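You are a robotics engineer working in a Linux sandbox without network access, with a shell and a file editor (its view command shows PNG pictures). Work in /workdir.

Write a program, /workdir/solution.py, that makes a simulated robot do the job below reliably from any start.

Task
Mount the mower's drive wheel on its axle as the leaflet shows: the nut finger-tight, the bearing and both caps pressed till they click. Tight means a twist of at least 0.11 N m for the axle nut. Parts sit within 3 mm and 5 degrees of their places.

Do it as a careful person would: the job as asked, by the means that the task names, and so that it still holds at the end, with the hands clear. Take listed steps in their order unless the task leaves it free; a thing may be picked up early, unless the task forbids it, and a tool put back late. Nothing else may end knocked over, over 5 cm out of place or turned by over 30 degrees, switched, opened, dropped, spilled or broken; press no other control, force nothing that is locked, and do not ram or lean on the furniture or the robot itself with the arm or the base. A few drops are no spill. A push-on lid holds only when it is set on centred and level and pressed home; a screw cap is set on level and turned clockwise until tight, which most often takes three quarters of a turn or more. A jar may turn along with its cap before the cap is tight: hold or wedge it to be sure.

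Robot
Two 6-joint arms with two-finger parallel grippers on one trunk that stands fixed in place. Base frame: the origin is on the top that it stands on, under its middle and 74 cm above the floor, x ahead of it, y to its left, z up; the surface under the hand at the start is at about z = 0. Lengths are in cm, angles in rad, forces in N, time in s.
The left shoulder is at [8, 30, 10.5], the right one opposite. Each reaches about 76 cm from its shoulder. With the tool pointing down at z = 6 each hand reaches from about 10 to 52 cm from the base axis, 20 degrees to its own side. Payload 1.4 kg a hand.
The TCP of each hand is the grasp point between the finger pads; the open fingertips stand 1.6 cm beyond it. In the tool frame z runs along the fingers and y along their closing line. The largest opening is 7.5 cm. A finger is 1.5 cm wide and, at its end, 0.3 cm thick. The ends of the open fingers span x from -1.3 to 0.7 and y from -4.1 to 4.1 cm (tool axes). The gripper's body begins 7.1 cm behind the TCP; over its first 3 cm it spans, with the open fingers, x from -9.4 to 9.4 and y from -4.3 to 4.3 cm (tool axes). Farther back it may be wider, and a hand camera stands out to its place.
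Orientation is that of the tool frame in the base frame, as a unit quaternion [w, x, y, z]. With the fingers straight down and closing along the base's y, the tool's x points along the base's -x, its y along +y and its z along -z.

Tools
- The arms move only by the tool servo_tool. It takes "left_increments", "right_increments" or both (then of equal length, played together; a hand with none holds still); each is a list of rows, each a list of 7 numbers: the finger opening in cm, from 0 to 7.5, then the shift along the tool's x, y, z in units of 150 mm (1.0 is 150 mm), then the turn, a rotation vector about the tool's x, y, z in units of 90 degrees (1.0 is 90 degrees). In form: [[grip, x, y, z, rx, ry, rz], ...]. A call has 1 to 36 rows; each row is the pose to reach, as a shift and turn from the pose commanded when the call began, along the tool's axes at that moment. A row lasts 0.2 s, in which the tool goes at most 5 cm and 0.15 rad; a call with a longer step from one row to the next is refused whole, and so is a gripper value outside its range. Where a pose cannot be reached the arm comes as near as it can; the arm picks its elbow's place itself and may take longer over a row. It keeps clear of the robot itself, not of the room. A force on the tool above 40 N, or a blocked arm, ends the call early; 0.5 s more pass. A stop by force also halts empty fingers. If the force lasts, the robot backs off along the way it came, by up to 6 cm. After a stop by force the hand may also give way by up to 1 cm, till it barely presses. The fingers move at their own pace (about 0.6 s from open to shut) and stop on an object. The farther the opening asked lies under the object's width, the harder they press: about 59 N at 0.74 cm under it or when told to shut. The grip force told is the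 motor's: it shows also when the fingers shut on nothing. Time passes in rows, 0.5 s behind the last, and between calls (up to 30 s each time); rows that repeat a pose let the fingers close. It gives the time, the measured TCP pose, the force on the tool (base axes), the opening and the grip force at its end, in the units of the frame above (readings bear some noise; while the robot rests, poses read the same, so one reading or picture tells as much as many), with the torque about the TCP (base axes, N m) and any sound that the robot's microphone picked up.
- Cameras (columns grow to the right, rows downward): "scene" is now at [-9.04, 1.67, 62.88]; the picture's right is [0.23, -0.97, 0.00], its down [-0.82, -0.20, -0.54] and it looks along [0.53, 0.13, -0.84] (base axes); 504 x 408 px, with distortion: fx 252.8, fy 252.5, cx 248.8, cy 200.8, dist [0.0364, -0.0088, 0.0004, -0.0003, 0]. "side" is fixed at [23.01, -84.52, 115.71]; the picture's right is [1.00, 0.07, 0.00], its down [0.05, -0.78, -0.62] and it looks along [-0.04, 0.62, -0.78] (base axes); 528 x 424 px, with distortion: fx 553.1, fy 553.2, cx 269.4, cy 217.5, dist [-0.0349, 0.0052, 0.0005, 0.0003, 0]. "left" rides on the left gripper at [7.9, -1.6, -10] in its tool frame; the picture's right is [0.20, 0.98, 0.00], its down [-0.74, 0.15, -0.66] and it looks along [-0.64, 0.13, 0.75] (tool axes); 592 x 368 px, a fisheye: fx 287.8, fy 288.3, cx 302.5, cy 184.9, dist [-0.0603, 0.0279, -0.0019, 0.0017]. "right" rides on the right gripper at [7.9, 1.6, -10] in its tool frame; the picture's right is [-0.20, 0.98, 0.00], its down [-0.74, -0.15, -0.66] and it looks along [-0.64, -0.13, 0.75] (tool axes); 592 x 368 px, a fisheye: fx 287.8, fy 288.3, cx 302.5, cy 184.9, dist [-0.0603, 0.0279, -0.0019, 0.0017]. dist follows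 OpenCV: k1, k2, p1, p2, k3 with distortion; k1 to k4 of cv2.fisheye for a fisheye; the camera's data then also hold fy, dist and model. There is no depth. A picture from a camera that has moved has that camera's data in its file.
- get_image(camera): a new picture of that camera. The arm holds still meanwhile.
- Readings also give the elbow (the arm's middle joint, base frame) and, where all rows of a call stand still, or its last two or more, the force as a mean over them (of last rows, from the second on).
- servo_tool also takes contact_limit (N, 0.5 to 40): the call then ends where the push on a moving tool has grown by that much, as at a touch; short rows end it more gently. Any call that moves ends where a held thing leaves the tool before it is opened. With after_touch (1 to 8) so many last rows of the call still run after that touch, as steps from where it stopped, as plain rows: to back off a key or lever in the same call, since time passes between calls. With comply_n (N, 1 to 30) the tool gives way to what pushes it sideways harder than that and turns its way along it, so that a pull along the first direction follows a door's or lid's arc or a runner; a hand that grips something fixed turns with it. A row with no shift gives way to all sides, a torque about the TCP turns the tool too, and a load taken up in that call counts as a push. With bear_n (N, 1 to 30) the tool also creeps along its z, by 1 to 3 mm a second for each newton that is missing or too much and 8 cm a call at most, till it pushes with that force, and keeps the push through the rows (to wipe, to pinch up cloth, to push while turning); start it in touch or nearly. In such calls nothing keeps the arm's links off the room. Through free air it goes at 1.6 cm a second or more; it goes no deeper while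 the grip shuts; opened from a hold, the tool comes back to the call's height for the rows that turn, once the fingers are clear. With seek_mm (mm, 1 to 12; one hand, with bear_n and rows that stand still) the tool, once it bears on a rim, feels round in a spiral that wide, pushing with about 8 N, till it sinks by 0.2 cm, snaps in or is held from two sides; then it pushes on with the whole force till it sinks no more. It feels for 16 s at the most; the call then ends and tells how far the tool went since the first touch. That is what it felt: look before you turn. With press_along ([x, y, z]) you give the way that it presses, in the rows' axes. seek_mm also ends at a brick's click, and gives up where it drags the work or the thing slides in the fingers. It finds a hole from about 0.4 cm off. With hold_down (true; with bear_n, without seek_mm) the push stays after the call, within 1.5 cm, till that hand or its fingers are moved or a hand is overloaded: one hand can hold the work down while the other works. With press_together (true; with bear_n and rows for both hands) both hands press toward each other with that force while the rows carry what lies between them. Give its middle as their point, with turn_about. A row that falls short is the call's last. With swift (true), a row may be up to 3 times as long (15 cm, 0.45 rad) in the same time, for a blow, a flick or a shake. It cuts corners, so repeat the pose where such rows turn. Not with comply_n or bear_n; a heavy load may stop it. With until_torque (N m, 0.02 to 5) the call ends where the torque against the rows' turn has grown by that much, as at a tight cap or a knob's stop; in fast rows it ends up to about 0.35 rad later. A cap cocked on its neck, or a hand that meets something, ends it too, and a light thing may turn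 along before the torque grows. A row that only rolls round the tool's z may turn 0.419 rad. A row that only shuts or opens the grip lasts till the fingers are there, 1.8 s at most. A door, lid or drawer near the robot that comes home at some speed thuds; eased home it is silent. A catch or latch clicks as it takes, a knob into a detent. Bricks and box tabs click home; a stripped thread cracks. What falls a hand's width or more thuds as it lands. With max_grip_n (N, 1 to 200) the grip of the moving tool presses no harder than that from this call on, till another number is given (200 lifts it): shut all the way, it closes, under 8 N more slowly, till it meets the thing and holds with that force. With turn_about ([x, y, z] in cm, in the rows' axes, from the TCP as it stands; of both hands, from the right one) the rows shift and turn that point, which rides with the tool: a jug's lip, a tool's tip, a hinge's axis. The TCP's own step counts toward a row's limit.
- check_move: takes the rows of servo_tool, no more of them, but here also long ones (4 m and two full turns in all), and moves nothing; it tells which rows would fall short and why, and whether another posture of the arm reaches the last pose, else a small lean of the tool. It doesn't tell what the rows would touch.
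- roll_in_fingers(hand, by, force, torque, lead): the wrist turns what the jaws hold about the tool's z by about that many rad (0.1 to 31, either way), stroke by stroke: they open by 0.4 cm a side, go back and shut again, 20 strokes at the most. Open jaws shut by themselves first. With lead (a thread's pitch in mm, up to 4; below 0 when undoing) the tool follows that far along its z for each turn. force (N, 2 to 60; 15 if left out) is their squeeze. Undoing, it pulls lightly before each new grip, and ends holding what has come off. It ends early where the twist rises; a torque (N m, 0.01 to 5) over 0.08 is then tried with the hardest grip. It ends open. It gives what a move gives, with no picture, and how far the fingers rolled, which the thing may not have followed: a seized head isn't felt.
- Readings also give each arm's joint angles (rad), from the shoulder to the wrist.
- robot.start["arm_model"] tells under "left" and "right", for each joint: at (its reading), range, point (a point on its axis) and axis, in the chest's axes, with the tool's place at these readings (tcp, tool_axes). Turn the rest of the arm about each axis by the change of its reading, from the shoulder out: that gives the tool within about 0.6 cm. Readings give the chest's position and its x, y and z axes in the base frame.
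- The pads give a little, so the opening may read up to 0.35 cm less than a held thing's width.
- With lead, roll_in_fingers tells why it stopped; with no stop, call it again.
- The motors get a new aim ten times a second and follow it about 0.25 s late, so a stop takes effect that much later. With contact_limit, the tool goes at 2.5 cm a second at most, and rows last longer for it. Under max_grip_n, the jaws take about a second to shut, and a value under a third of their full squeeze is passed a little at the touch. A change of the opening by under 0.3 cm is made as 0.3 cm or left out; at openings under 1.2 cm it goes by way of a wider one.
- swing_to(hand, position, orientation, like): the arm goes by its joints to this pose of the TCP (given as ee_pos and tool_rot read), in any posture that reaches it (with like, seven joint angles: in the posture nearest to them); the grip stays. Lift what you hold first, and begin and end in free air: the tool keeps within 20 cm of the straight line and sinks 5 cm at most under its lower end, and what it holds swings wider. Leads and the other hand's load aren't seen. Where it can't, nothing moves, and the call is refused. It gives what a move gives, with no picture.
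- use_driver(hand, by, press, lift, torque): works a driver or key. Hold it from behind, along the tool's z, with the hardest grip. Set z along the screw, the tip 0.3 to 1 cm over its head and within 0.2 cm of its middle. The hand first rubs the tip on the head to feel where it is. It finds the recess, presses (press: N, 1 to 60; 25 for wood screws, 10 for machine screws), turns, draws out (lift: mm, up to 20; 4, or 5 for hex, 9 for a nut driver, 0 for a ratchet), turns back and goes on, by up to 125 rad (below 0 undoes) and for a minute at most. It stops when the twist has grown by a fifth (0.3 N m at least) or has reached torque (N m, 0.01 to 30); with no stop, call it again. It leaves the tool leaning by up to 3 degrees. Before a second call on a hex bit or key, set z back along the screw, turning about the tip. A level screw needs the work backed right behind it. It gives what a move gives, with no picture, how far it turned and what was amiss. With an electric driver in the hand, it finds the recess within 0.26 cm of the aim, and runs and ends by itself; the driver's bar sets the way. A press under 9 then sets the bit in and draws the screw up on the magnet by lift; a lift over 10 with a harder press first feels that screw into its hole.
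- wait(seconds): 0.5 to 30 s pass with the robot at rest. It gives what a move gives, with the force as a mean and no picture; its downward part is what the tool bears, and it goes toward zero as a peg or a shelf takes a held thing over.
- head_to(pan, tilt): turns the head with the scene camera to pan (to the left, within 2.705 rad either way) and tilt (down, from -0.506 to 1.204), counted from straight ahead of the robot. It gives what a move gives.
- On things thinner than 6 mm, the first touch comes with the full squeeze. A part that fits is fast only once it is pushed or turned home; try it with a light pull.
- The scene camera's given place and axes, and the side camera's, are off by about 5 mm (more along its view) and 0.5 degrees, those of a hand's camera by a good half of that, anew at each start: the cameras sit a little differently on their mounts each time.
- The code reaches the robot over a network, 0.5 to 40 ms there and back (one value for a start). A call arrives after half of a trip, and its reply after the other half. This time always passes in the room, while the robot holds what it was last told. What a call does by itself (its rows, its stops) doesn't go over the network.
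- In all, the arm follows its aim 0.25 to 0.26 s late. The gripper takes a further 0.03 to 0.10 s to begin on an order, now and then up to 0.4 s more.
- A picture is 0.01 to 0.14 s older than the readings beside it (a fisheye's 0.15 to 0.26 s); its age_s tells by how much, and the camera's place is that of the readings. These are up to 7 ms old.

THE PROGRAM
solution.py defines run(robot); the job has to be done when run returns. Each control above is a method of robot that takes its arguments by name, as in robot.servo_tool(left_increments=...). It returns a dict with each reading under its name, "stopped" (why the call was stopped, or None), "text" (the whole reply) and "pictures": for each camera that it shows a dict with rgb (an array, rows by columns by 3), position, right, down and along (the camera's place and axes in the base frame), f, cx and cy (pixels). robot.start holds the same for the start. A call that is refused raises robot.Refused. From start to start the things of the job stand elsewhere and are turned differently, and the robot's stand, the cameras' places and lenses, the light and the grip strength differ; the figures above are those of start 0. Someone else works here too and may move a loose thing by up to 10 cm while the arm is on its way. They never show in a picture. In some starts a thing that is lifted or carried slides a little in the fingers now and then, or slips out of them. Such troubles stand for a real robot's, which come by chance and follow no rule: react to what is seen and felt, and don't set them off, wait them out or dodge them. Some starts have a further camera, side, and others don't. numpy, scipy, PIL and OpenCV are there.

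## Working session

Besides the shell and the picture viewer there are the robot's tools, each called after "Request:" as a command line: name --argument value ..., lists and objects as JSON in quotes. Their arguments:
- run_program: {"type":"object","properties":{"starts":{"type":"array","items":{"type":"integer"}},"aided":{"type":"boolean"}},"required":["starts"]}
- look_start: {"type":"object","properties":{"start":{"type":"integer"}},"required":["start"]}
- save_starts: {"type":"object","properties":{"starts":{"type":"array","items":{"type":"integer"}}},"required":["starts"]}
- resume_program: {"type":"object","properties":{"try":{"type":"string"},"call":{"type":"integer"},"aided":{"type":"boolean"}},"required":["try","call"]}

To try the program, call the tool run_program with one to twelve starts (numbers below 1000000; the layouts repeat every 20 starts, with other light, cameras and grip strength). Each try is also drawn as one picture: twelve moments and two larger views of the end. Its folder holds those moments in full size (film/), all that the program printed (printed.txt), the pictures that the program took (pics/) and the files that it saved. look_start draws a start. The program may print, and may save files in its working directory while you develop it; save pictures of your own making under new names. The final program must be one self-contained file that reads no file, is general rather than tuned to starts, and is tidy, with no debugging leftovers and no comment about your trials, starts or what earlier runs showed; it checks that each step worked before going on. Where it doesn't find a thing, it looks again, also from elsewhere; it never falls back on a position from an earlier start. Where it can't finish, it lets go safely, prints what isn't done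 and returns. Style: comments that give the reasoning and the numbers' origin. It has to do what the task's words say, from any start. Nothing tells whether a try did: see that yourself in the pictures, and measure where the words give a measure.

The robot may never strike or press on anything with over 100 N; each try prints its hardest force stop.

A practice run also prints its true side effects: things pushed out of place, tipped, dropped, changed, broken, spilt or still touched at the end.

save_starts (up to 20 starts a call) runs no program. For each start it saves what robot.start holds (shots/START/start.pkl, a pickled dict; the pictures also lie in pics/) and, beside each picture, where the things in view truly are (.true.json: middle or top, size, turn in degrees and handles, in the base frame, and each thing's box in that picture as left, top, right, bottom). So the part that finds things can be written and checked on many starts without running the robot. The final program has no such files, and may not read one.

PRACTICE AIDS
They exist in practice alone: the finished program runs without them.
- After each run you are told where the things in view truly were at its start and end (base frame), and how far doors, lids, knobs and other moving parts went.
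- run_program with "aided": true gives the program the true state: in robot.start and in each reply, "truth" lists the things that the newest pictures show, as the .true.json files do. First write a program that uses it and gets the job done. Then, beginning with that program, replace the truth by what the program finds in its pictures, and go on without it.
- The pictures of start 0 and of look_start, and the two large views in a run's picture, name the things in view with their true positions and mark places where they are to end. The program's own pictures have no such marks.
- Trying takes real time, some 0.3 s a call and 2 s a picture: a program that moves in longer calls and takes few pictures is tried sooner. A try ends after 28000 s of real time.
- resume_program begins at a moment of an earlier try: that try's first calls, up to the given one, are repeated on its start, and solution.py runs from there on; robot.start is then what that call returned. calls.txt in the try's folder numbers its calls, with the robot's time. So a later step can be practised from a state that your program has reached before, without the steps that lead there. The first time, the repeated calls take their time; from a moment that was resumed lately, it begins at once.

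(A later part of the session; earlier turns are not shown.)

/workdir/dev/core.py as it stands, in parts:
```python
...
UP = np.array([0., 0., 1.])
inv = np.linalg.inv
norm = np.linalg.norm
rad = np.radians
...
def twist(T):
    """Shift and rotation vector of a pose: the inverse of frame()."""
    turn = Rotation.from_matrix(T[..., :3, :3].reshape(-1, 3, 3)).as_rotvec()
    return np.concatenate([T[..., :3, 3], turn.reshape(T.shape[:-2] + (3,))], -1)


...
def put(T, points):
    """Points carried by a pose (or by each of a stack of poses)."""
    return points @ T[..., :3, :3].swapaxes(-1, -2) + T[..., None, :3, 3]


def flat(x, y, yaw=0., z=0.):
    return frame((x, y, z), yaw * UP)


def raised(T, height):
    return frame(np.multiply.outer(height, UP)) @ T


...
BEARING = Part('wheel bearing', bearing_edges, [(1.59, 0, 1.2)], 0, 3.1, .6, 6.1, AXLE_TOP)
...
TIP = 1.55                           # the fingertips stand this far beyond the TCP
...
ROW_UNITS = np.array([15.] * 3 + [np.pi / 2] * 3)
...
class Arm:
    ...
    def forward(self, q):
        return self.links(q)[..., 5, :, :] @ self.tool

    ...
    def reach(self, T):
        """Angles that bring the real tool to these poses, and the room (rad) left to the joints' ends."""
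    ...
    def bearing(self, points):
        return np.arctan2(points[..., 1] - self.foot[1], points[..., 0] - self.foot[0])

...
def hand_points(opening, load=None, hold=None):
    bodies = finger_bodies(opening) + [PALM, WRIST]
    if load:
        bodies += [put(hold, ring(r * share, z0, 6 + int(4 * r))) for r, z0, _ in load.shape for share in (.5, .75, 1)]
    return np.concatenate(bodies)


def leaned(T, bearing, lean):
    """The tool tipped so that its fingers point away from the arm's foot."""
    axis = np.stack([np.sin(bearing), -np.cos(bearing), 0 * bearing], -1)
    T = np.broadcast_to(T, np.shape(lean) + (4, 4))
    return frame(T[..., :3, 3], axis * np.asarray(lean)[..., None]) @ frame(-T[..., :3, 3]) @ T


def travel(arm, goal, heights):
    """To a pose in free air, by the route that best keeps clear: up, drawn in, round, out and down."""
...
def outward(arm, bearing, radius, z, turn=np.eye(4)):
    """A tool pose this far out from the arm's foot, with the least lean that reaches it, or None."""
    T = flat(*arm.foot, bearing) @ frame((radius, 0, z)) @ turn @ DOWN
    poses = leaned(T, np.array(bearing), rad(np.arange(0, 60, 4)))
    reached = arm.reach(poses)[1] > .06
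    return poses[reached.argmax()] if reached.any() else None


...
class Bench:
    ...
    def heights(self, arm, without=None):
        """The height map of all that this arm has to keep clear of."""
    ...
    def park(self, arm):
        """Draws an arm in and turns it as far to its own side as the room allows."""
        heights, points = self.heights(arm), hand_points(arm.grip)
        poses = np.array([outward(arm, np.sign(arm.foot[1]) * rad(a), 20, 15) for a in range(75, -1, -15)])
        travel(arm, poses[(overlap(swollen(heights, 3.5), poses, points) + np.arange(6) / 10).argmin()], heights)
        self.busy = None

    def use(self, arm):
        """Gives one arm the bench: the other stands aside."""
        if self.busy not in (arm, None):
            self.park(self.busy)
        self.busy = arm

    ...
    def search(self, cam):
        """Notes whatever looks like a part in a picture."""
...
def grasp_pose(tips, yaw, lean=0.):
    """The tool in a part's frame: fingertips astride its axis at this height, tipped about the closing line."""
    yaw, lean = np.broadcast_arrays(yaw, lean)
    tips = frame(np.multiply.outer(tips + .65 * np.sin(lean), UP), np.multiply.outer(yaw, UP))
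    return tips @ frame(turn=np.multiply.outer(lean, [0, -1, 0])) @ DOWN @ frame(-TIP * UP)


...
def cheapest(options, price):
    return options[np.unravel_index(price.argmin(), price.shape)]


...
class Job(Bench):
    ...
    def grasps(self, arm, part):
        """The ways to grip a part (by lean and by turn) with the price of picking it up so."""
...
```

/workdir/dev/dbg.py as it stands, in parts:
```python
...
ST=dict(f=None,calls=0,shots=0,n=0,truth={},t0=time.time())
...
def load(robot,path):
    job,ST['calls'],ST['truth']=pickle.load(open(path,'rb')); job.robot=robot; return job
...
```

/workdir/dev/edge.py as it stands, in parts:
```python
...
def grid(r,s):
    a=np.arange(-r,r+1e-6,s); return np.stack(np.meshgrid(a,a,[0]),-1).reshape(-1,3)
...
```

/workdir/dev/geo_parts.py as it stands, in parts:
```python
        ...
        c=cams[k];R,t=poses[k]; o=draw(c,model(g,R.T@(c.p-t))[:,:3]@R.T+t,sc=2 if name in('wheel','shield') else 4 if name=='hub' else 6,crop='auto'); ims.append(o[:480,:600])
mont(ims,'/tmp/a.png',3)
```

Request:
run_program --starts '[0,1,9,12]' --aided true

```text
start 0: the program ran to its end; ended at 1010 s after 528 calls; force stops 0; side effects: none; picture: runs/028_start0/film.png
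truly, at the start (base frame, cm): dust shield middle [43.4, -21.3, 0.8], turned -85.0 degrees; pinion gear middle [36.3, 16.4, 0.7], turned 13.0 degrees; drive wheel middle [29.0, 44.9, 2.2], turned -28.0 degrees; pinion cap middle [28.9, -14.9, 0.5], turned 43.0 degrees; wheel bearing middle [42.4, 3.8, 0.6], turned 32.0 degrees; axle nut middle [30.4, -35.9, 0.6], turned 153.0 degrees; hub cap middle [11.6, -3.9, 1.5], turned 25.0 degrees; wheel leaflet middle [57.9, 20.5, 13.3], turned -84.0 degrees; carburetor middle [35.7, -49.5, 2.6], turned -102.0 degrees; hank of rope middle [64.0, -33.0, 4.4], turned -84.0 degrees; insulator block middle [25.7, -49.3, 0.7], turned -82.0 degrees; spacer plate middle [38.5, -60.0, 1.6], turned -90.0 degrees; carburetor gasket middle [32.0, -60.0, 1.5], turned -90.0 degrees; gasket stand middle [32.0, -60.0, 0.7], turned -90.0 degrees; port gasket middle [25.5, -60.0, 1.5], turned -90.0 degrees; paint can middle [61.0, 64.0, 7.9], turned -70.0 degrees
truly, at the end (base frame, cm): dust shield middle [26.5, 16.0, 3.1], turned -89.0 degrees; pinion gear middle [31.5, 16.0, 3.3], turned 0.0 degrees; drive wheel middle [26.5, 16.0, 4.9], turned -88.0 degrees; pinion cap middle [31.5, 16.0, 4.5], turned 97.0 degrees; wheel bearing middle [26.5, 16.0, 6.7], turned 91.0 degrees; axle nut middle [26.5, 16.0, 8.0], turned 50.0 degrees; hub cap middle [26.5, 16.0, 7.6], turned 65.0 degrees; insulator block middle [25.7, -49.3, 0.7], turned -82.0 degrees; port gasket middle [25.5, -60.0, 1.5], turned -90.0 degrees; carburetor gasket middle [32.0, -60.0, 1.5], turned -90.0 degrees; gasket stand middle [32.0, -60.0, 0.7], turned -90.0 degrees; carburetor middle [35.7, -49.5, 2.6], turned -102.0 degrees; spacer plate middle [38.5, -60.0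, 1.6], turned -90.0 degrees
Trouble: the dust shield does not slide on
Trouble: the dust shield does not slide on
Trouble: the pinion cap is not where it was seen
The drive wheel is mounted.

start 1: the program ran to its end; ended at 844 s after 441 calls; force stops 0; side effects: none; picture: runs/028_start1/film.png
truly, at the start (base frame, cm): dust shield middle [32.7, -5.4, 0.8], turned -83.0 degrees; pinion gear middle [45.9, 24.8, 0.7], turned 4.0 degrees; drive wheel middle [24.8, 53.2, 2.2], turned 34.0 degrees; pinion cap middle [23.0, 26.1, 0.5], turned 138.0 degrees; wheel bearing middle [16.9, 17.9, 0.6], turned -138.0 degrees; axle nut middle [13.7, -11.0, 0.6], turned 89.0 degrees; hub cap middle [48.9, -6.4, 1.5], turned -66.0 degrees; carburetor middle [40.7, -39.5, 2.6], turned -102.0 degrees; insulator block middle [30.7, -39.3, 0.7], turned -82.0 degrees; carburetor gasket middle [37.0, -50.0, 1.5], turned -90.0 degrees; spacer plate middle [43.5, -50.0, 1.6], turned -90.0 degrees; wheel leaflet middle [63.1, 34.1, 13.3], turned -80.0 degrees; gasket stand middle [37.0, -50.0, 0.7], turned -90.0 degrees; port gasket middle [30.5, -50.0, 1.5], turned -90.0 degrees; hank of rope middle [69.0, -23.0, 4.4], turned -84.0 degrees
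truly, at the end (base frame, cm): dust shield middle [31.5, 26.1, 3.1], turned -90.0 degrees; pinion gear middle [36.5, 26.0, 3.3], turned 0.0 degrees; drive wheel middle [31.5, 26.0, 4.9], turned -26.0 degrees; pinion cap middle [36.5, 26.0, 4.5], turned -162.0 degrees; wheel bearing middle [31.5, 26.0, 6.7], turned -38.0 degrees; hub cap middle [31.5, 26.0, 7.6], turned 24.0 degrees; port gasket middle [30.5, -50.0, 1.5], turned -90.0 degrees; insulator block middle [30.7, -39.3, 0.7], turned -82.0 degrees; carburetor gasket middle [37.0, -50.0, 1.5], turned -90.0 degrees; gasket stand middle [37.0, -50.0, 0.7], turned -90.0 degrees; carburetor middle [40.7, -39.5, 2.6], turned -102.0 degrees; spacer plate middle [43.5, -50.0, 1.6], turned -90.0 degrees; air cleaner base middle [30.5, -87.0, 0.6], turned -86.0 degrees
Trouble: the pinion gear is not where it was seen
The drive wheel is mounted.

start 9: the program ran to its end; ended at 408 s after 263 calls; force stops 0; side effects: none; picture: runs/028_start9/film.png
truly, at the start (base frame, cm): dust shield middle [26.6, -16.3, 0.8], turned -78.0 degrees; pinion gear middle [40.4, 19.8, 0.7], turned 141.0 degrees; drive wheel middle [60.5, 22.1, 2.2], turned 26.0 degrees; pinion cap middle [23.4, 14.4, 0.5], turned -80.0 degrees; wheel bearing middle [11.0, -19.6, 0.6], turned 51.0 degrees; axle nut middle [17.5, -35.0, 0.6], turned -149.0 degrees; hub cap middle [12.3, 16.8, 1.5], turned -40.0 degrees; hank of rope middle [25.5, -50.9, 4.4], turned -129.0 degrees; wheel leaflet middle [62.5, -10.5, 13.3], turned -136.0 degrees; carburetor middle [-6.2, -42.6, 2.6], turned -147.0 degrees
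truly, at the end (base frame, cm): dust shield middle [33.6, 10.3, 3.1], turned -136.0 degrees; pinion gear middle [37.1, 6.7, 3.3], turned 54.0 degrees; drive wheel middle [33.6, 10.2, 4.9], turned -7.0 degrees; pinion cap middle [37.1, 6.7, 4.5], turned -166.0 degrees; wheel bearing middle [11.0, -19.6, 0.6], turned 51.0 degrees; axle nut middle [17.5, -35.0, 0.6], turned -149.0 degrees; hub cap middle [12.3, 16.8, 1.5], turned -40.0 degrees; hank of rope middle [25.5, -50.9, 4.4], turned -129.0 degrees; carburetor middle [-6.2, -42.6, 2.6], turned -147.0 degrees; insulator block middle [-13.2, -35.4, 0.7], turned -127.0 degrees; wheel leaflet middle [62.5, -10.5, 13.3], turned -136.0 degrees; spacer plate middle [-11.6, -52.0, 1.6], turned -135.0 degrees
Trouble: something keeps the left hand from [ 12.7 -19.1   3.5]
Trouble: the left arm fell short of [ 12.7 -19.1   5.8]
Trouble: something keeps the left hand from [ 12.9 -18.9   3.5]
Trouble: the left arm fell short of [ 12.9 -18.9   5.8]
Trouble: something keeps the left hand from [ 12.8 -18.9   3.5]
Trouble: the left arm fell short of [ 12.8 -18.9   5.8]
Trouble: something keeps the left hand from [ 12.7 -19.    3.5]
Stopped: no attempt with the wheel bearing worked
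The hands could not be put away: the left arm fell short of [25.3 35.2 15. ]
Not mounted: wheel bearing, axle nut, hub cap

start 12: the program ran to its end; ended at 640 s after 428 calls; force stops 0; side effects: none; picture: runs/028_start12/film.png
truly, at the start (base frame, cm): dust shield middle [33.1, -43.4, 0.8], turned 94.0 degrees; pinion gear middle [36.2, -28.5, 0.7], turned 23.0 degrees; drive wheel middle [22.4, 5.1, 2.2], turned -124.0 degrees; pinion cap middle [20.0, -28.1, 0.5], turned 73.0 degrees; wheel bearing middle [25.1, -24.9, 0.6], turned -153.0 degrees; axle nut middle [15.7, -60.9, 0.6], turned -33.0 degrees; hub cap middle [57.1, -54.0, 1.5], turned -47.0 degrees; paint can middle [66.0, 34.0, 7.9], turned -70.0 degrees; wheel leaflet middle [57.6, -3.9, 13.3], turned -71.0 degrees
truly, at the end (base frame, cm): dust shield middle [31.5, -14.0, 3.1], turned -89.0 degrees; pinion gear middle [36.5, -14.0, 3.3], turned 130.0 degrees; drive wheel middle [31.5, -14.0, 4.9], turned -150.0 degrees; pinion cap middle [36.5, -14.0, 4.5], turned 123.0 degrees; wheel bearing middle [31.5, -14.0, 6.7], turned -40.0 degrees; axle nut middle [32.8, -33.4, 0.6], turned 20.0 degrees; hub cap middle [57.1, -54.0, 1.5], turned -47.0 degrees; insulator block middle [30.7, -79.3, 0.7], turned -82.0 degrees; paint can middle [66.0, 34.0, 7.9], turned -70.0 degrees; carburetor middle [40.7, -79.5, 2.6], turned -102.0 degrees
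Trouble: the pinion gear is not where it was seen
Trouble: the wrist cannot turn so far
Trouble: the wrist cannot turn so far
Trouble: the wrist cannot turn so far
Trouble: the wrist cannot turn so far
Trouble: the wrist cannot turn so far
Trouble: the wrist cannot turn so far
Trouble: the wrist cannot turn so far
Stopped: no attempt with the axle nut worked
Not mounted: axle nut, hub cap
```

```bash
cd /workdir/runs; cat > ../dev/lg.sh <<'E'
#!/bin/bash
# lg.sh run from to [n]
grep -v -e "calibrate" -e "  fit .* held" -e " seat:" -e "stopped: None {}" /workdir/runs/$1/log.txt | cut -c1-${W:-190} | awk "/$2/,/${3:-zzzz}/" | head -${4:-70}
E
chmod +x ../dev/lg.sh; ../dev/lg.sh 028_start9 before_wheel_bearing zzz 22; echo; ../dev/lg.sh 028_start12 before_axle_nut zzz 40 | grep -v lower
```

```text
[213 326s] == saved before_wheel_bearing at call 213 real 348
[213 326s] choose wheel bearing [(916, 'left', True), (39, 'left', False), (50, 'right', False)]
[213 326s]   travel left 64 [[34.8, 10.7, 13.5], [11.2, -11.7, 12.0], [12.0, -18.3, 5.8]]
[215 332s]   fit 81 pic 64 wheel bearing: share 0.90 seen 1.00 [ 12.37 -20.02   0.1   -0.21   0.11  -0.  ]
[215 332s] choose wheel bearing [(916, 'left', True), (44, 'left', False)]
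[215 332s]   travel left 47 [[12.7, -19.1, 4.5]]
[219 337s]   settled 1 [ 0.88  0.63  2.44  0.41 -0.44  0.3 ] lag [-11.7  50.   13.5 -50.  -21.7 -15.6]
[219 337s] TROUBLE wheel bearing something keeps the left hand from [ 12.7 -19.1   3.5]
[222 342s] choose wheel bearing [(916, 'left', True), (44, 'left', False), (1054, 'right', False)]
[222 342s]   travel left 68 [[10.7, -11.7, 10.3], [12.7, -19.1, 5.8], [12.7, -19.1, 5.8]]
[223 345s] TROUBLE wheel bearing the left arm fell short of [ 12.7 -19.1   5.8]
[226 348s] choose wheel bearing [(916, 'left', True), (44, 'left', False), (1832, 'right', False)]
[226 348s]   travel left 76 [[10.8, -11.7, 11.0], [12.7, -19.1, 5.8], [12.7, -19.1, 5.8]]
[228 352s]   fit 82 pic 65 wheel bearing: share 0.87 seen 1.00 [ 12.64 -19.87   0.03  -0.12   0.01  -0.25]
[228 352s] choose wheel bearing [(916, 'left', True), (44, 'left', False)]
[228 352s]   travel left 110 [[12.9, -18.9, 4.5]]
[232 356s]   settled 1 [ 1.78  0.35  2.13 -0.54 -0.03  0.05] lag [ -3.5  50.   50.  -50.   11.8  -2.6]
[232 356s] TROUBLE wheel bearing something keeps the left hand from [ 12.9 -18.9   3.5]
[235 362s] choose wheel bearing [(916, 'left', True), (44, 'left', False), (1838, 'right', False)]
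[235 362s]   travel left 158 [[11.3, -11.7, 11.8], [12.9, -18.9, 5.8], [12.9, -18.9, 5.8]]
[236 365s] TROUBLE wheel bearing the left arm fell short of [ 12.9 -18.9   5.8]
[239 368s] choose wheel bearing [(916, 'left', True), (44, 'left', False), (1838, 'right', False)]

[249 384s] == saved before_axle_nut at call 249 real 397
[249 384s] choose axle nut [(6, 'right', True)]
[249 384s]   travel right 69 [[28.7, -15.4, 15.5], [15.7, -60.4, 5.7], [15.7, -60.4, 5.7]]
[252 390s]   fit 82 pic 71 axle nut: share 1.00 seen 1.00 [ 16.27 -60.77   0.09   0.09  -0.16  26.19]
[252 390s] choose axle nut [(5, 'right', True)]
[252 390s]   travel right 5 [[16.3, -60.8, 4.4]]
[255 396s]   settled 1 [ 0.06  0.1   0.05  0.11  0.21 -0.23] lag [ 3.   8.2  3.7 -2.5  1.1 -1.4]
[256 396s]   fit 83 pic 72 axle nut: share 0.83 seen 1.00 [ 16.43 -60.76   0.06   0.01  -0.1   27.73]
[257 397s]   settled 0 [ 0.06  0.    0.04  0.1   0.34 -0.1 ] lag [ 3.   8.2  3.7 -2.5  1.1 -1.4]
[259 399s]   load moved [-0.04 -0.05  0.04  0.06 -0.25 -0.95] opening 1.63
[261 401s]   load moved [-0.01  0.01  0.01 -0.03 -0.12 -0.17] opening 1.63
[261 401s]   travel right 70 [[16.3, -60.9, 5.0], [28.8, -15.4, 15.5], [31.5, -13.7, 12.6]]
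[264 408s]   load moved [ 0.01 -0.01  0.02  0.18 -0.11 -0.83] opening 1.63
[264 408s]   seat moved [-0.02  0.05 -0.08 -0.01  0.14 -0.  ] 108
[268 412s]   load moved [ 0.01 -0.   -0.03 -0.07  0.01 -0.54] opening 1.63
[268 412s]   seat moved [ 0.06  0.02 -0.05  0.13  0.14 -0.  ] 103
[273 416s] TROUBLE axle nut the wrist cannot turn so far
[275 419s]   travel right 4 [[31.5, -13.7, 12.0], [31.5, -13.6, 12.6], [31.5, -13.6, 12.6]]
[277 421s]   load moved [-0.01 -0.01 -0.01 -0.02 -0.08 -0.06] opening 1.6
[277 421s]   seat moved [ 0.05 -0.05 -0.05  0.21  0.2  -0.  ] 101
[281 424s]   load moved [ 0.   -0.01 -0.02 -0.02  0.07 -0.42] opening 1.6
[281 424s]   seat moved [ 0.07 -0.04 -0.06  0.1   0.18 -0.  ] 105
[287 433s]   rub 0.45 0.00 at [ 0.04  0.15  0.91  0.84 -0.56  0.66] F [0.7, -0.6, 5.8]
[287 433s] TROUBLE axle nut the wrist cannot turn so far
```

View /workdir/runs/028_start9/film.png

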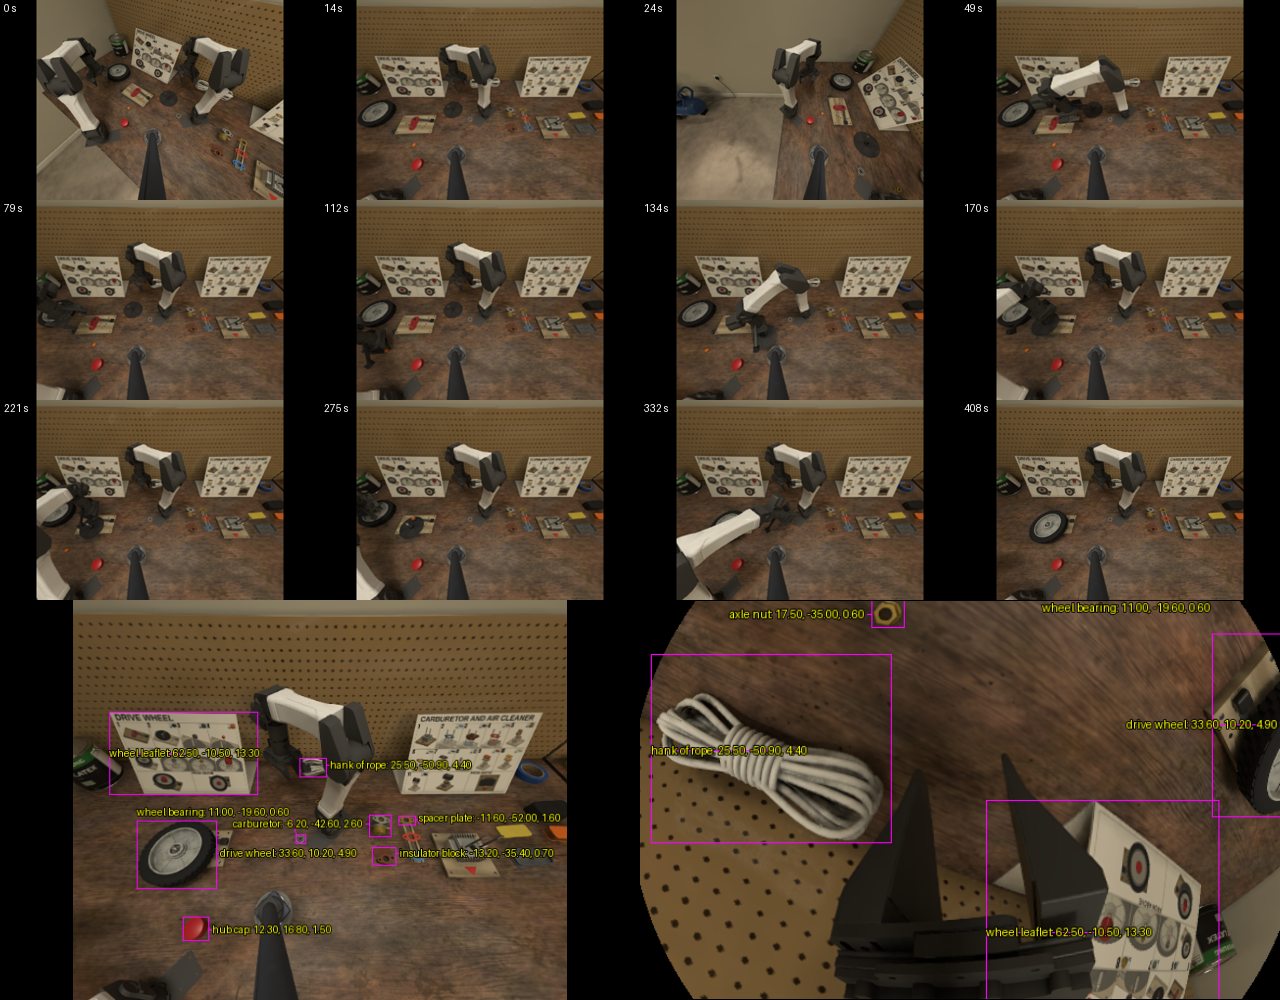

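```bash
cd /workdir/runs/028_start9; ls; sed -n 214,226p calls.txt | cut -c1-400; grep -n "choose\|travel" log.txt | cut -c1-170 | head -60; python3 - <<'E'
import pickle,numpy as np
s=pickle.load(open('/workdir/shots/9/start.pkl','rb')); print(np.array(s['arm_model']['right']['range']).round(2).tolist(), np.array(s['arm_model']['right']['axis']).round(2).tolist(), np.array(s['arm_model']['right']['point']).round(1).tolist(),s['arm_model']['right']['at'])
E
```

```text
calls.txt
cams
film
film.png
fits
log.txt
pics
printed.txt
solution.py
state_before_drive_wheel.pkl
state_before_dust_shield.pkl
state_before_pinion_cap.pkl
state_before_pinion_gear.pkl
state_before_wheel_bearing.pkl
state_surveyed.pkl
214 332.3 s servo_tool
215 332.3 s get_image
216 334.2 s servo_tool
217 335.1 s servo_tool
218 335.9 s servo_tool
219 336.6 s servo_tool
220 338.1 s servo_tool
221 339.4 s servo_tool
222 341.8 s servo_tool
223 345.1 s servo_tool
224 346.1 s servo_tool
225 347.4 s servo_tool
226 348.5 s servo_tool
8:[6 6s]   travel left 21 [[25.3, 24.8, 16.0]]
9:[8 10s]   travel left 15 [[25.3, 35.2, 15.0]]
10:[9 14s]   travel right 12 [[25.3, -24.8, 16.0]]
12:[11 17s]   travel right 26 [[25.3, -24.8, 16.0], [20.1, -44.2, 15.0], [20.1, -44.2, 15.0]]
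18:[18 27s]   travel right 7271 [[20.1, -44.2, 15.0], [18.1, -12.9, 15.0], [27.9, 1.0, 15.0]]
22:[21 36s]   travel right 11 [[28.8, 1.9, 14.8], [25.0, -3.1, 20.0], [25.0, -3.1, 20.0]]
26:[23 40s]   travel right 13 [[25.1, -3.2, 19.8], [23.9, 3.9, 14.0], [23.9, 3.9, 14.0]]
30:[25 43s]   travel right 6 [[27.9, 1.0, 13.5]]
34:[27 46s]   travel right 13 [[22.2, -7.2, 12.0]]
38:[29 49s]   travel right 13 [[27.9, 1.0, 13.5]]
42:[31 52s]   travel right 66 [[25.6, -2.3, 15.5], [26.0, -30.0, 19.0], [26.0, -30.0, 15.0]]
43:[32 57s]   travel left 32 [[25.3, 35.2, 15.0], [34.8, 10.7, 15.0], [34.8, 10.7, 15.0]]
47:[34 61s]   travel left 11 [[30.6, 13.5, 20.0]]
51:[36 64s]   travel left 13 [[37.6, 14.8, 14.0]]
55:[38 67s]   travel left 8 [[34.8, 10.7, 13.5]]
59:[40 71s]   travel left 15 [[34.7, 10.7, 13.5], [26.5, 16.2, 12.0], [26.5, 16.2, 12.0]]
63:[42 75s]   travel left 15 [[34.8, 10.7, 13.5]]
75:[44 79s] choose pinion cap [(11, 'left', False), (922, 'right', False)]
76:[44 79s]   travel left 22 [[34.7, 10.6, 13.5], [24.7, 13.8, 12.0], [24.7, 13.8, 5.5]]
79:[46 92s] choose pinion cap [(9, 'left', False)]
80:[46 92s]   travel left 3 [[24.6, 14.6, 4.2]]
89:[55 102s]   travel left 21 [[32.8, 27.0, 4.5]]
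96:[62 114s] choose dust shield [(918, 'left', True), (33, 'left', False), (18, 'right', False)]
97:[62 114s]   travel left 23 [[23.3, 40.0, 15.0]]
98:[63 118s]   travel right 19 [[26.0, -30.0, 15.0], [27.4, -16.8, 6.1], [27.4, -16.8, 6.1]]
101:[65 120s] choose dust shield [(18, 'right', False)]
102:[65 120s]   travel right 3 [[27.7, -15.7, 4.8]]
111:[74 130s]   travel right 36 [[27.8, -15.7, 5.0], [13.7, -4.1, 8.0], [14.9, 0.0, 4.6]]
117:[81 143s]   travel right 44 [[26.0, -30.0, 15.0]]
118:[82 147s] choose dust shield [(4, 'left', True)]
119:[82 147s]   travel left 58 [[23.3, 40.0, 15.0], [13.7, 4.1, 8.0], [15.0, 0.0, 6.1]]
122:[84 152s] choose dust shield [(4, 'left', True)]
123:[84 152s]   travel left 3 [[15.0, -0.8, 4.8]]
132:[93 161s]   travel left 40 [[15.0, -0.9, 8.0], [34.2, 11.0, 15.5], [34.7, 10.6, 12.8]]
153:[110 186s]   travel left 5 [[34.8, 10.7, 12.0], [34.8, 10.7, 13.5], [34.8, 10.7, 13.5]]
159:[112 190s] choose pinion gear [(17, 'left', True)]
160:[112 190s]   travel left 24 [[34.8, 10.7, 13.5], [38.8, 21.2, 12.0], [41.8, 20.4, 6.0]]
163:[114 194s] choose pinion gear [(17, 'left', True)]
164:[114 194s]   travel left 3 [[41.5, 20.4, 4.6]]
173:[123 204s]   travel left 41 [[41.5, 20.5, 8.0], [38.3, 7.3, 15.5], [38.3, 7.3, 8.4]]
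190:[136 224s]   travel left 7 [[34.8, 10.7, 13.5]]
196:[138 226s] choose pinion cap [(5, 'left', True)]
197:[138 226s]   travel left 27 [[34.8, 10.7, 13.5], [32.9, 27.0, 8.0], [32.9, 27.0, 5.6]]
200:[140 229s] choose pinion cap [(5, 'left', True)]
201:[140 229s]   travel left 2 [[32.8, 27.0, 4.3]]
210:[149 239s]   travel left 40 [[32.8, 27.0, 4.8], [38.1, 7.3, 15.5], [38.1, 7.3, 8.5]]
231:[166 263s]   travel left 7 [[34.8, 10.7, 13.5]]
237:[168 265s] choose drive wheel [None, (20, 'left', False), None]
238:[168 265s]   travel left 35 [[34.8, 10.7, 13.5], [61.4, 22.8, 9.1], [61.4, 22.8, 9.1]]
241:[170 269s] choose drive wheel [None, (18, 'left', False)]
242:[170 269s]   travel left 5 [[61.2, 23.1, 7.8]]
251:[180 281s]   travel left 43 [[61.2, 23.1, 8.3], [32.5, 35.8, 7.8], [32.5, 35.8, 7.8]]
257:[187 294s] choose drive wheel [(6, 'left', True)]
258:[187 294s]   travel left 3 [[33.3, 35.9, 8.9], [32.4, 35.8, 9.0], [32.4, 35.8, 9.0]]
261:[189 296s] choose drive wheel [(6, 'left', True)]
262:[189 296s]   travel left 2 [[32.4, 35.8, 9.0], [32.3, 35.7, 8.0], [32.3, 35.7, 7.7]]
271:[198 306s]   travel left 42 [[32.3, 35.7, 12.0], [34.2, 11.1, 19.0], [34.6, 10.8, 14.9]]
288:[211 324s]   travel left 5 [[34.7, 10.7, 12.0], [34.8, 10.7, 13.5], [34.8, 10.7, 13.5]]
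294:[213 326s] choose wheel bearing [(916, 'left', True), (39, 'left', False), (50, 'right', False)]
295:[213 326s]   travel left 64 [[34.8, 10.7, 13.5], [11.2, -11.7, 12.0], [12.0, -18.3, 5.8]]
[[-2.58, 3.02], [-1.54, 2.06], [0.0, 0.0], [0.03, 3.05], [-1.54, 1.54], [0.03, 3.11], [-2.06, 2.06]] [[0.0, 0.0, 1.0], [-0.01, 1.0, 0.0], [0.0, 0.0, 0.0], [-0.01, 1.0, 0.0], [-0.01, 1.0, 0.0], [-1.0, -0.01, 0.02], [-0.02, 0.01, -1.0]] [[6.0, -30.0, -4.1], [8.0, -30.0, 0.0], [8.0, -30.0, 0.0], [10.2, -30.0, 26.3], [35.4, -29.7, 26.1], [39.2, -29.7, 18.6], [35.2, -29.7, 15.2]] [0.00873, 0.08325, 0.0, 1.73695, 1.34198, 1.56347, 0.01065]
```

```bash
cd /workdir; cat > solution.py <<'E'
import sys
sys.path.insert(0,'/workdir/dev')
from dbg import *
def run(robot):
    ST['limit']=300
    job=load(robot,'/workdir/runs/028_start9/state_before_wheel_bearing.pkl'); L,R=job.arms
    def check(arm,qs,tag):
        rows=np.c_[np.full(len(qs),5.),twist(inv(arm.forward(arm.aim))@arm.forward(np.array(qs)))/ROW_UNITS]
        try: r=robot.check_move(**{arm.side+'_increments':rows.tolist()}); print(tag,{k:v for k,v in r.items() if k!='text' and not k.startswith(('left','right'))},r['text'][:420])
        except robot.Refused as e: print(tag,'refused',e)
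    P=job.places[BEARING].pose; print(P[:3,3])
    g,p=job.grasps(L,BEARING); G=cheapest(g,p); q=L.reach(P@G)[0]; print(q)
    check(L,[L.reach(raised(P@G,8))[0],q],'left')
    for lean in (0,-12,-24):
        for yaw in (0,45,-45,90,-90):
            T=P@grasp_pose(.6,R.bearing(P[:3,3])+rad(yaw),rad(lean)); q,room=R.reach(np.stack([raised(T,4),T]))
            if room.min()>0: check(R,q,f'R {lean} {yaw} {room.round(2)}')
            else: print('R',lean,yaw,room.round(2))
E
```

```text
(no output)
```

Request:
resume_program --try "028_start9" --call 213 --aided true

```text
start 9: the program ran to its end; ended at 327 s after 16 calls; force stops 0; side effects: none; picture: runs/029_start9/film.png
truly, at the start (base frame, cm): dust shield middle [26.6, -16.3, 0.8], turned -78.0 degrees; pinion gear middle [40.4, 19.8, 0.7], turned 141.0 degrees; drive wheel middle [60.5, 22.1, 2.2], turned 26.0 degrees; pinion cap middle [23.4, 14.4, 0.5], turned -80.0 degrees; wheel bearing middle [11.0, -19.6, 0.6], turned 51.0 degrees; axle nut middle [17.5, -35.0, 0.6], turned -149.0 degrees; hub cap middle [12.3, 16.8, 1.5], turned -40.0 degrees; hank of rope middle [25.5, -50.9, 4.4], turned -129.0 degrees; wheel leaflet middle [62.5, -10.5, 13.3], turned -136.0 degrees; carburetor middle [-6.2, -42.6, 2.6], turned -147.0 degrees
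truly, at the end (base frame, cm): dust shield middle [33.6, 10.3, 3.1], turned -136.0 degrees; pinion gear middle [37.1, 6.7, 3.3], turned 54.0 degrees; drive wheel middle [33.6, 10.2, 4.9], turned -7.0 degrees; pinion cap middle [37.1, 6.7, 4.5], turned -166.0 degrees; wheel bearing middle [11.0, -19.6, 0.6], turned 51.0 degrees; axle nut middle [17.5, -35.0, 0.6], turned -149.0 degrees; hub cap middle [12.3, 16.8, 1.5], turned -40.0 degrees; hank of rope middle [25.5, -50.9, 4.4], turned -129.0 degrees; wheel leaflet middle [62.5, -10.5, 13.3], turned -136.0 degrees; carburetor middle [-6.2, -42.6, 2.6], turned -147.0 degrees; insulator block middle [-13.2, -35.4, 0.7], turned -127.0 degrees; spacer plate middle [-11.6, -52.0, 1.6], turned -135.0 degrees
 [62.5, -10.5, 13.3], 'size': [42.0, 19.3, 26.5], 'yaw': -136.0, 'tilt': 0, 'foot_top_z': [0.0, 26.5]}, {'name': 'carburetor', 'centre': [-6.2, -42.6, 2.6], 'size': [6.4, 7.5, 5.2], 'yaw': -147.0, 'tilt': 0, 'foot_top_z': [0.0, 5.2]}, {'name': 'insulator block', 'centre': [-13.2, -35.4, 0.7], 'size': [6.0, 5.7, 1.4], 'yaw': -127.0, 'tilt': 0, 'foot_top_z': [0.0, 1.4]}, {'name': 'spacer plate', 'centre': [-11.6, -52.0, 1.6], 'size': [5.9, 3.3, 0.4], 'yaw': -135.0, 'tilt': 0, 'foot_top_z': [1.4, 1.8]}], 'pictures': {}} right hand would fall short: row 1, 2 (row 1: the arm would meet the robot's body; short by 2.6 cm and 0.349 rad; no clear posture reaches the last pose from here)
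R -24 -90 [0.28 0.46] {'stopped': None, 'truth': [{'name': 'dust shield', 'centre': [33.6, 10.3, 3.1], 'size': [14.3, 14.4, 1.6], 'yaw': -136.0, 'tilt': 0, 'foot_top_z': [2.3, 3.9]}, {'name': 'pinion gear', 'centre': [37.1, 6.7, 3.3], 'size': [2.5, 2.6, 1.4], 'yaw': 54.0, 'tilt': 0, 'foot_top_z': [2.6, 4.0]}, {'name': 'drive wheel', 'centre': [33.6, 10.2, 4.9], 'size': [19.8, 19.8, 4.4], 'yaw': -7.0, 'tilt': 0, 'foot_top_z': [2.7, 7.1]}, {'name': 'pinion cap', 'centre': [37.1, 6.7, 4.5], 'size': [1.9, 1.9, 1.0], 'yaw': -166.0, 'tilt': 0, 'foot_top_z': [4.0, 5.0]}, {'name': 'wheel bearing', 'centre': [11.0, -19.6, 0.6], 'size': [3.1, 3.1, 1.2], 'yaw': 51.0, 'tilt': 0, 'foot_top_z': [0.0, 1.2]}, {'name': 'axle nut', 'centre': [17.5, -35.0, 0.6], 'size': [2.0, 2.0, 1.2], 'yaw': -149.0, 'tilt': 0, 'foot_top_z': [0.0, 1.2]}, {'name': 'hub cap', 'centre': [12.3, 16.8, 1.5], 'size': [5.0, 5.0, 2.9], 'yaw': -40.0, 'tilt': 0, 'foot_top_z': [0.0, 2.9]}, {'name': 'hank of rope', 'centre': [25.5, -50.9, 4.4], 'size': [26.7, 8.7, 8.9], 'yaw': -129.0, 'tilt': 0, 'foot_top_z': [0.0, 8.9]}, {'name': 'wheel leaflet', 'centre': [62.5, -10.5, 13.3], 'size': [42.0, 19.3, 26.5], 'yaw': -136.0, 'tilt': 0, 'foot_top_z': [0.0, 26.5]}, {'name': 'carburetor', 'centre': [-6.2, -42.6, 2.6], 'size': [6.4, 7.5, 5.2], 'yaw': -147.0, 'tilt': 0, 'foot_top_z': [0.0, 5.2]}, {'name': 'insulator block', 'centre': [-13.2, -35.4, 0.7], 'size': [6.0, 5.7, 1.4], 'yaw': -127.0, 'tilt': 0, 'foot_top_z': [0.0, 1.4]}, {'name': 'spacer plate', 'centre': [-11.6, -52.0, 1.6], 'size': [5.9, 3.3, 0.4], 'yaw': -135.0, 'tilt': 0, 'foot_top_z': [1.4, 1.8]}], 'pictures': {}} right hand would fall short: row 1, 2 (row 1: the arm would meet the robot's body; short by 2.0 cm and 0.07 rad; no clear posture reaches the last pose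 from here)
```

```bash
cd /workdir; python3 - <<'E'
import re
for l in open('runs/029_start9/printed.txt'):
    print(re.sub(r"\{'stopped.*'pictures': \{\}\}",'',l).rstrip()[:330])
E
```

```text
[ 11.766 -19.278   0.   ]
[ 1.439  0.466  1.733  0.211  1.305 -0.342]
left  left hand would fall short: row 2 (row 2: the arm would meet the robot's body; short by 3.6 cm and 0.0 rad; no clear posture reaches the last pose from here)
R 0 0 [0.36 0.5 ]  right hand would fall short: row 1, 2 (row 1: the arm would meet the robot's body; short by 6.8 cm and 0.367 rad; no clear posture reaches the last pose from here; it does with the tool turned by [-0.506, -0.157, 0.017] rad about the base axes)
R 0 45 [0.34 0.48]  right hand would fall short: row 1, 2 (row 1: the arm would meet the robot's body; short by 2.4 cm and 0.227 rad; no clear posture reaches the last pose from here)
R 0 -45 [0.34 0.47]  every row is in reach
R 0 90 [0.27 0.41]  right hand would fall short: row 1, 2 (row 1: the arm would meet the robot's body; short by 2.4 cm and 0.314 rad; no clear posture reaches the last pose from here)
R 0 -90 [0.27 0.41]  right hand would fall short: row 1, 2 (row 1: the arm would meet the robot's body; short by 2.1 cm and 0.052 rad; no clear posture reaches the last pose from here)
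R -12 0 [0.29 0.48]  right hand would fall short: row 1, 2 (row 1: the arm would meet the robot's body; short by 3.8 cm and 0.209 rad; no clear posture reaches the last pose from here; it does with the tool turned by [-0.244, -0.07, 0.052] rad about the base axes)
R -12 45 [0.3  0.49]  right hand would fall short: row 1, 2 (row 1: the arm would meet the robot's body; short by 2.4 cm and 0.227 rad; no clear posture reaches the last pose from here)
R -12 -45 [0.3  0.49]  every row is in reach
R -12 90 [0.28 0.43]  right hand would fall short: row 1, 2 (row 1: the arm would meet the robot's body; short by 2.3 cm and 0.297 rad; no clear posture reaches the last pose from here)
R -12 -90 [0.28 0.42]  right hand would fall short: row 1, 2 (row 1: the arm would meet the robot's body; short by 2.1 cm and 0.052 rad; no clear posture reaches the last pose from here)
R -24 0 [0.22 0.39]  right hand would fall short: row 1, 2 (row 1: the arm would meet the robot's body; short by 1.8 cm and 0.105 rad; another posture of the arm reaches the last pose)
R -24 45 [0.24 0.42]  right hand would fall short: row 1, 2 (row 1: the arm would meet the robot's body; short by 2.4 cm and 0.227 rad; no clear posture reaches the last pose from here)
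R -24 -45 [0.24 0.43]  every row is in reach
R -24 90 [0.28 0.47]  right hand would fall short: row 1, 2 (row 1: the arm would meet the robot's body; short by 2.6 cm and 0.349 rad; no clear posture reaches the last pose from here)
R -24 -90 [0.28 0.46]  right hand would fall short: row 1, 2 (row 1: the arm would meet the robot's body; short by 2.0 cm and 0.07 rad; no clear posture reaches the last pose from here)
```

```bash
cd /workdir; cat > solution.py <<'E'
import sys
sys.path.insert(0,'/workdir/dev')
from dbg import *
def run(robot):
    ST['limit']=500
    job=load(robot,'/workdir/runs/028_start9/state_before_wheel_bearing.pkl'); L,R=job.arms
    out=[]; rng=np.random.default_rng(0)
    def check(arm,T,tag):
        q,room=arm.reach(T)
        if room<.03: return
        up,r2=arm.reach(leaned(raised(T,5),arm.bearing(T[:3,3]),np.array(0.)))
        qs=np.r_[np.linspace(arm.aim,up,6)[1:],[q]] if r2>0 else np.linspace(arm.aim,q,6)[1:]
        rows=np.c_[np.full(len(qs),5.),twist(inv(arm.forward(arm.aim))@arm.forward(np.array(qs)))/ROW_UNITS]
        try: t=robot.check_move(**{arm.side+'_increments':rows.tolist()})['text']
        except robot.Refused as e: t='refused '+str(e)
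        out.append((tag,arm.side,q,len(qs),t,[a.angles for a in job.arms]))
    travel(L,outward(L,L.bearing(np.array([16,-8.])),38,12),job.heights(L))
    for k in range(130):
        a=rng.uniform(0,np.pi*.6); r=rng.uniform(9,19); p=R.foot+r*np.array([np.cos(a),np.sin(a)])
        check(L,flat(*p)@grasp_pose(.4,L.bearing(p)+rng.uniform(-1.7,1.7),rad(rng.choice([16,24,32,40]))),'foot')
    for k in range(120):
        p=np.array([rng.uniform(-2,16),rng.uniform(-4,16)])
        if norm(p)>7: check(L,flat(*p)@grasp_pose(.4,L.bearing(p)+rng.uniform(-1.9,1.9),rad(rng.choice([0,0,-12,16]))),'pole')
    job.park(L)
    travel(R,outward(R,rad(30),20,12),job.heights(R))
    for k in range(220):
        a=rng.uniform(-.3,np.pi*.5); r=rng.uniform(8,19); p=R.foot+r*np.array([np.cos(a),np.sin(a)])
        check(R,flat(*p)@grasp_pose(.4,R.bearing(p)+rng.uniform(-1.9,1.9),rad(rng.choice([0,0,-12,-24]))),'own')
    pickle.dump(out,open('probe.pkl','wb'))
E
```

```text
(no output)
```

Request:
resume_program --try "028_start9" --call 213

```text
start 9: the program ran to its end; ended at 345 s after 422 calls; force stops 0; side effects: none; picture: runs/030_start9/film.png
truly, at the start (base frame, cm): dust shield middle [26.6, -16.3, 0.8], turned -78.0 degrees; pinion gear middle [40.4, 19.8, 0.7], turned 141.0 degrees; drive wheel middle [60.5, 22.1, 2.2], turned 26.0 degrees; pinion cap middle [23.4, 14.4, 0.5], turned -80.0 degrees; wheel bearing middle [11.0, -19.6, 0.6], turned 51.0 degrees; axle nut middle [17.5, -35.0, 0.6], turned -149.0 degrees; hub cap middle [12.3, 16.8, 1.5], turned -40.0 degrees; hank of rope middle [25.5, -50.9, 4.4], turned -129.0 degrees; wheel leaflet middle [62.5, -10.5, 13.3], turned -136.0 degrees; carburetor middle [-6.2, -42.6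, 2.6], turned -147.0 degrees
truly, at the end (base frame, cm): drive wheel middle [33.6, 10.2, 4.9], turned -7.0 degrees; wheel bearing middle [11.0, -19.6, 0.6], turned 51.0 degrees; axle nut middle [17.5, -35.0, 0.6], turned -149.0 degrees; hub cap middle [12.3, 16.8, 1.5], turned -40.0 degrees; hank of rope middle [25.5, -50.9, 4.4], turned -129.0 degrees; carburetor middle [-6.2, -42.6, 2.6], turned -147.0 degrees; insulator block middle [-13.2, -35.4, 0.7], turned -127.0 degrees; wheel leaflet middle [62.5, -10.5, 13.3], turned -136.0 degrees
```

```bash
cd /workdir; cat > /tmp/pr.py <<'E'
import sys,re; sys.path.insert(0,'/workdir/dev')
from dbg import *
from collections import Counter
job=load(None,'/workdir/runs/028_start9/state_before_wheel_bearing.pkl'); L,R=job.arms
out=pickle.load(open('runs/030_start9/probe.pkl','rb'))
print(Counter((o[0],re.sub(r'[-\d.]+','#',o[4])[:110].split(';')[0]) for o in out).most_common(20))
pts=hand_points(5.)
import matplotlib; matplotlib.use('Agg'); import matplotlib.pyplot as plt
fig,ax=plt.subplots(2,3,figsize=(15,9))
for k,tag in enumerate(('foot','pole','own')):
    for o in out:
        if o[0]!=tag: continue
        arm=L if o[1]=='left' else R; T=arm.forward(o[2]); P=put(T,pts); c=np.zeros(2) if tag=='pole' else R.foot
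        d=norm(P[:,:2]-c,axis=1); i=d.argmin(); ok='every row' in o[4]
        first=re.search(r'\(row (\d+)',o[4]); path=first and int(first.group(1))<o[3]-1
        ax[0,k].plot(d[i],P[i,2],'g.' if ok else 'kx' if path else 'r.')
        ax[1,k].plot(-P[i,1],P[i,0],'g.' if ok else 'kx' if path else 'r.')
    ax[0,k].set_title(tag); ax[0,k].grid(); ax[1,k].grid(); ax[1,k].axis('equal')
plt.tight_layout(); plt.savefig('/tmp/a.png',dpi=80)
E
python3 /tmp/pr.py
```

```text
[(('own', 'every row is in reach'), 114), (('own', "right hand would fall short: row #, # (row #: the arm would meet the robot's body"), 59), (('foot', "left hand would fall short: row # (row #: the arm would meet the robot's body"), 40), (('pole', 'every row is in reach'), 29), (('pole', "left hand would fall short: row #, #, #, # (row #: the arm would meet the robot's body"), 27), (('own', "right hand would fall short: row # (row #: the arm would meet the robot's body"), 27), (('own', "right hand would fall short: row #, #, # (row #: the arm would meet the robot's body"), 20), (('foot', 'left hand would fall short: row #, #, # (row #: the arm would meet the other arm'), 16), (('foot', 'every row is in reach'), 15), (('pole', "left hand would fall short: row #, #, # (row #: the arm would meet the robot's body"), 13), (('foot', 'left hand would fall short: row #, # (row #: the arm would meet the other arm'), 12), (('pole', "left hand would fall short: row # (row #: the arm would meet the robot's body"), 11), (('pole', "left hand would fall short: row #, #, #, #, # (row #: the arm would meet the robot's body"), 9), (('pole', "left hand would fall short: row #, # (row #: the arm would meet the robot's body"), 8), (('foot', "left hand would fall short: row #, # (row #: the arm would meet the robot's body"),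 7), (('foot', 'left hand would fall short: row #, #, #, # (row #: the arm would meet the other arm'), 6), (('foot', 'left hand would fall short: row # (row #: the arm would meet the other arm'), 5), (('foot', "left hand would fall short: row #, #, # (row #: the arm would meet the robot's body"), 1)]Traceback (most recent call last):
  File "/tmp/pr.py", line 8, in <module>
    import matplotlib; matplotlib.use('Agg'); import matplotlib.pyplot as plt
    ^^^^^^^^^^^^^^^^^
ModuleNotFoundError: No module named 'matplotlib'
```

View /tmp/a.png

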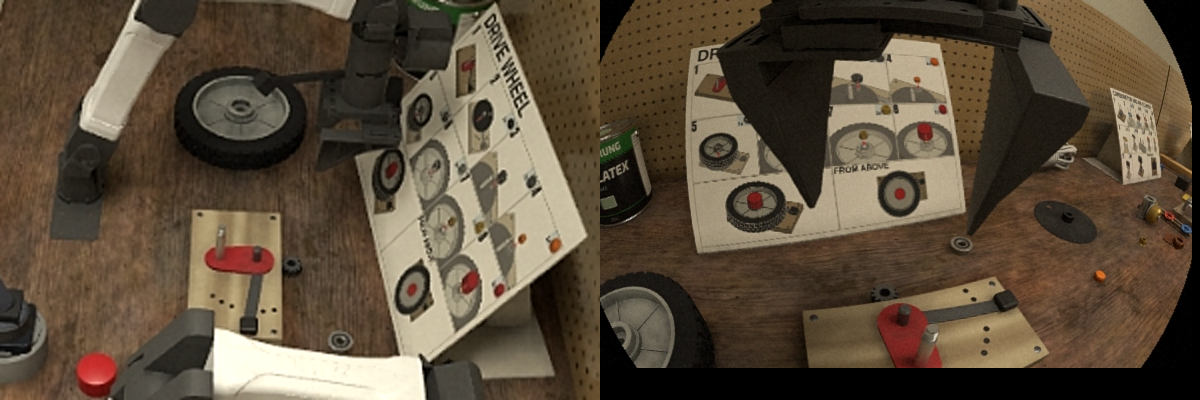

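```bash
cd /workdir; cat > /tmp/pr.py <<'E'
import sys,re; sys.path.insert(0,'/workdir/dev')
from dbg import *
job=load(None,'/workdir/runs/028_start9/state_before_wheel_bearing.pkl'); L,R=job.arms
out=pickle.load(open('runs/030_start9/probe.pkl','rb'))
pts=hand_points(5.)
ims=[]
for row in (0,1):
  line=[]
  for k,tag in enumerate(('foot','pole','own')):
    im=np.full((440,440,3),255,np.uint8); c=np.zeros(2) if tag=='pole' else R.foot
    f=(lambda x,y:(int(220-(y-c[1])*10),int(260-(x-c[0])*10))) if row==0 else (lambda d,z:(int(10+d*20),int(430-z*15)))
    if row==0:
        for v in range(-20,21,5): cv2.line(im,f(c[0]+v,c[1]-25),f(c[0]+v,c[1]+25),(220,220,220) if v else (0,0,0)); cv2.line(im,f(c[0]-25,c[1]+v),f(c[0]+25,c[1]+v),(220,220,220) if v else (0,0,0))
    else:
        for v in range(0,30,2): cv2.line(im,f(v,0),f(v,30),(220,220,220) if v%10 else (0,0,0)); cv2.line(im,f(0,v),f(30,v),(220,220,220) if v%10 else (0,0,0))
    for o in out:
        if o[0]!=tag: continue
        arm=L if o[1]=='left' else R; T=arm.forward(o[2]); P=put(T,pts)
        d=norm(P[:,:2]-c,axis=1); i=d.argmin(); ok='every row' in o[4]
        first=re.search(r'\(row (\d+)',o[4]); path=first and int(first.group(1))<o[3]-1
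        col=(0,170,0) if ok else (255,0,0) if 'other arm' in o[4] else (0,0,0) if path else (0,0,255) if int(first.group(1))==o[3] else (0,160,255)
        tip=put(T,TIP*UP[None])[0]
        if row==0:
            cv2.circle(im,f(*tip[:2]),3,col,-1); w=tip+T[:3,0]*1.5; cv2.line(im,f(*tip[:2]),f(*w[:2]),col)
        else: cv2.circle(im,f(d[i],P[i,2]),3,col,-1)
    line.append(im)
  ims.append(np.hstack(line))
cv2.imwrite('/tmp/a.png',np.vstack(ims))
E
python3 /tmp/pr.py
```

```text
(no output)
```

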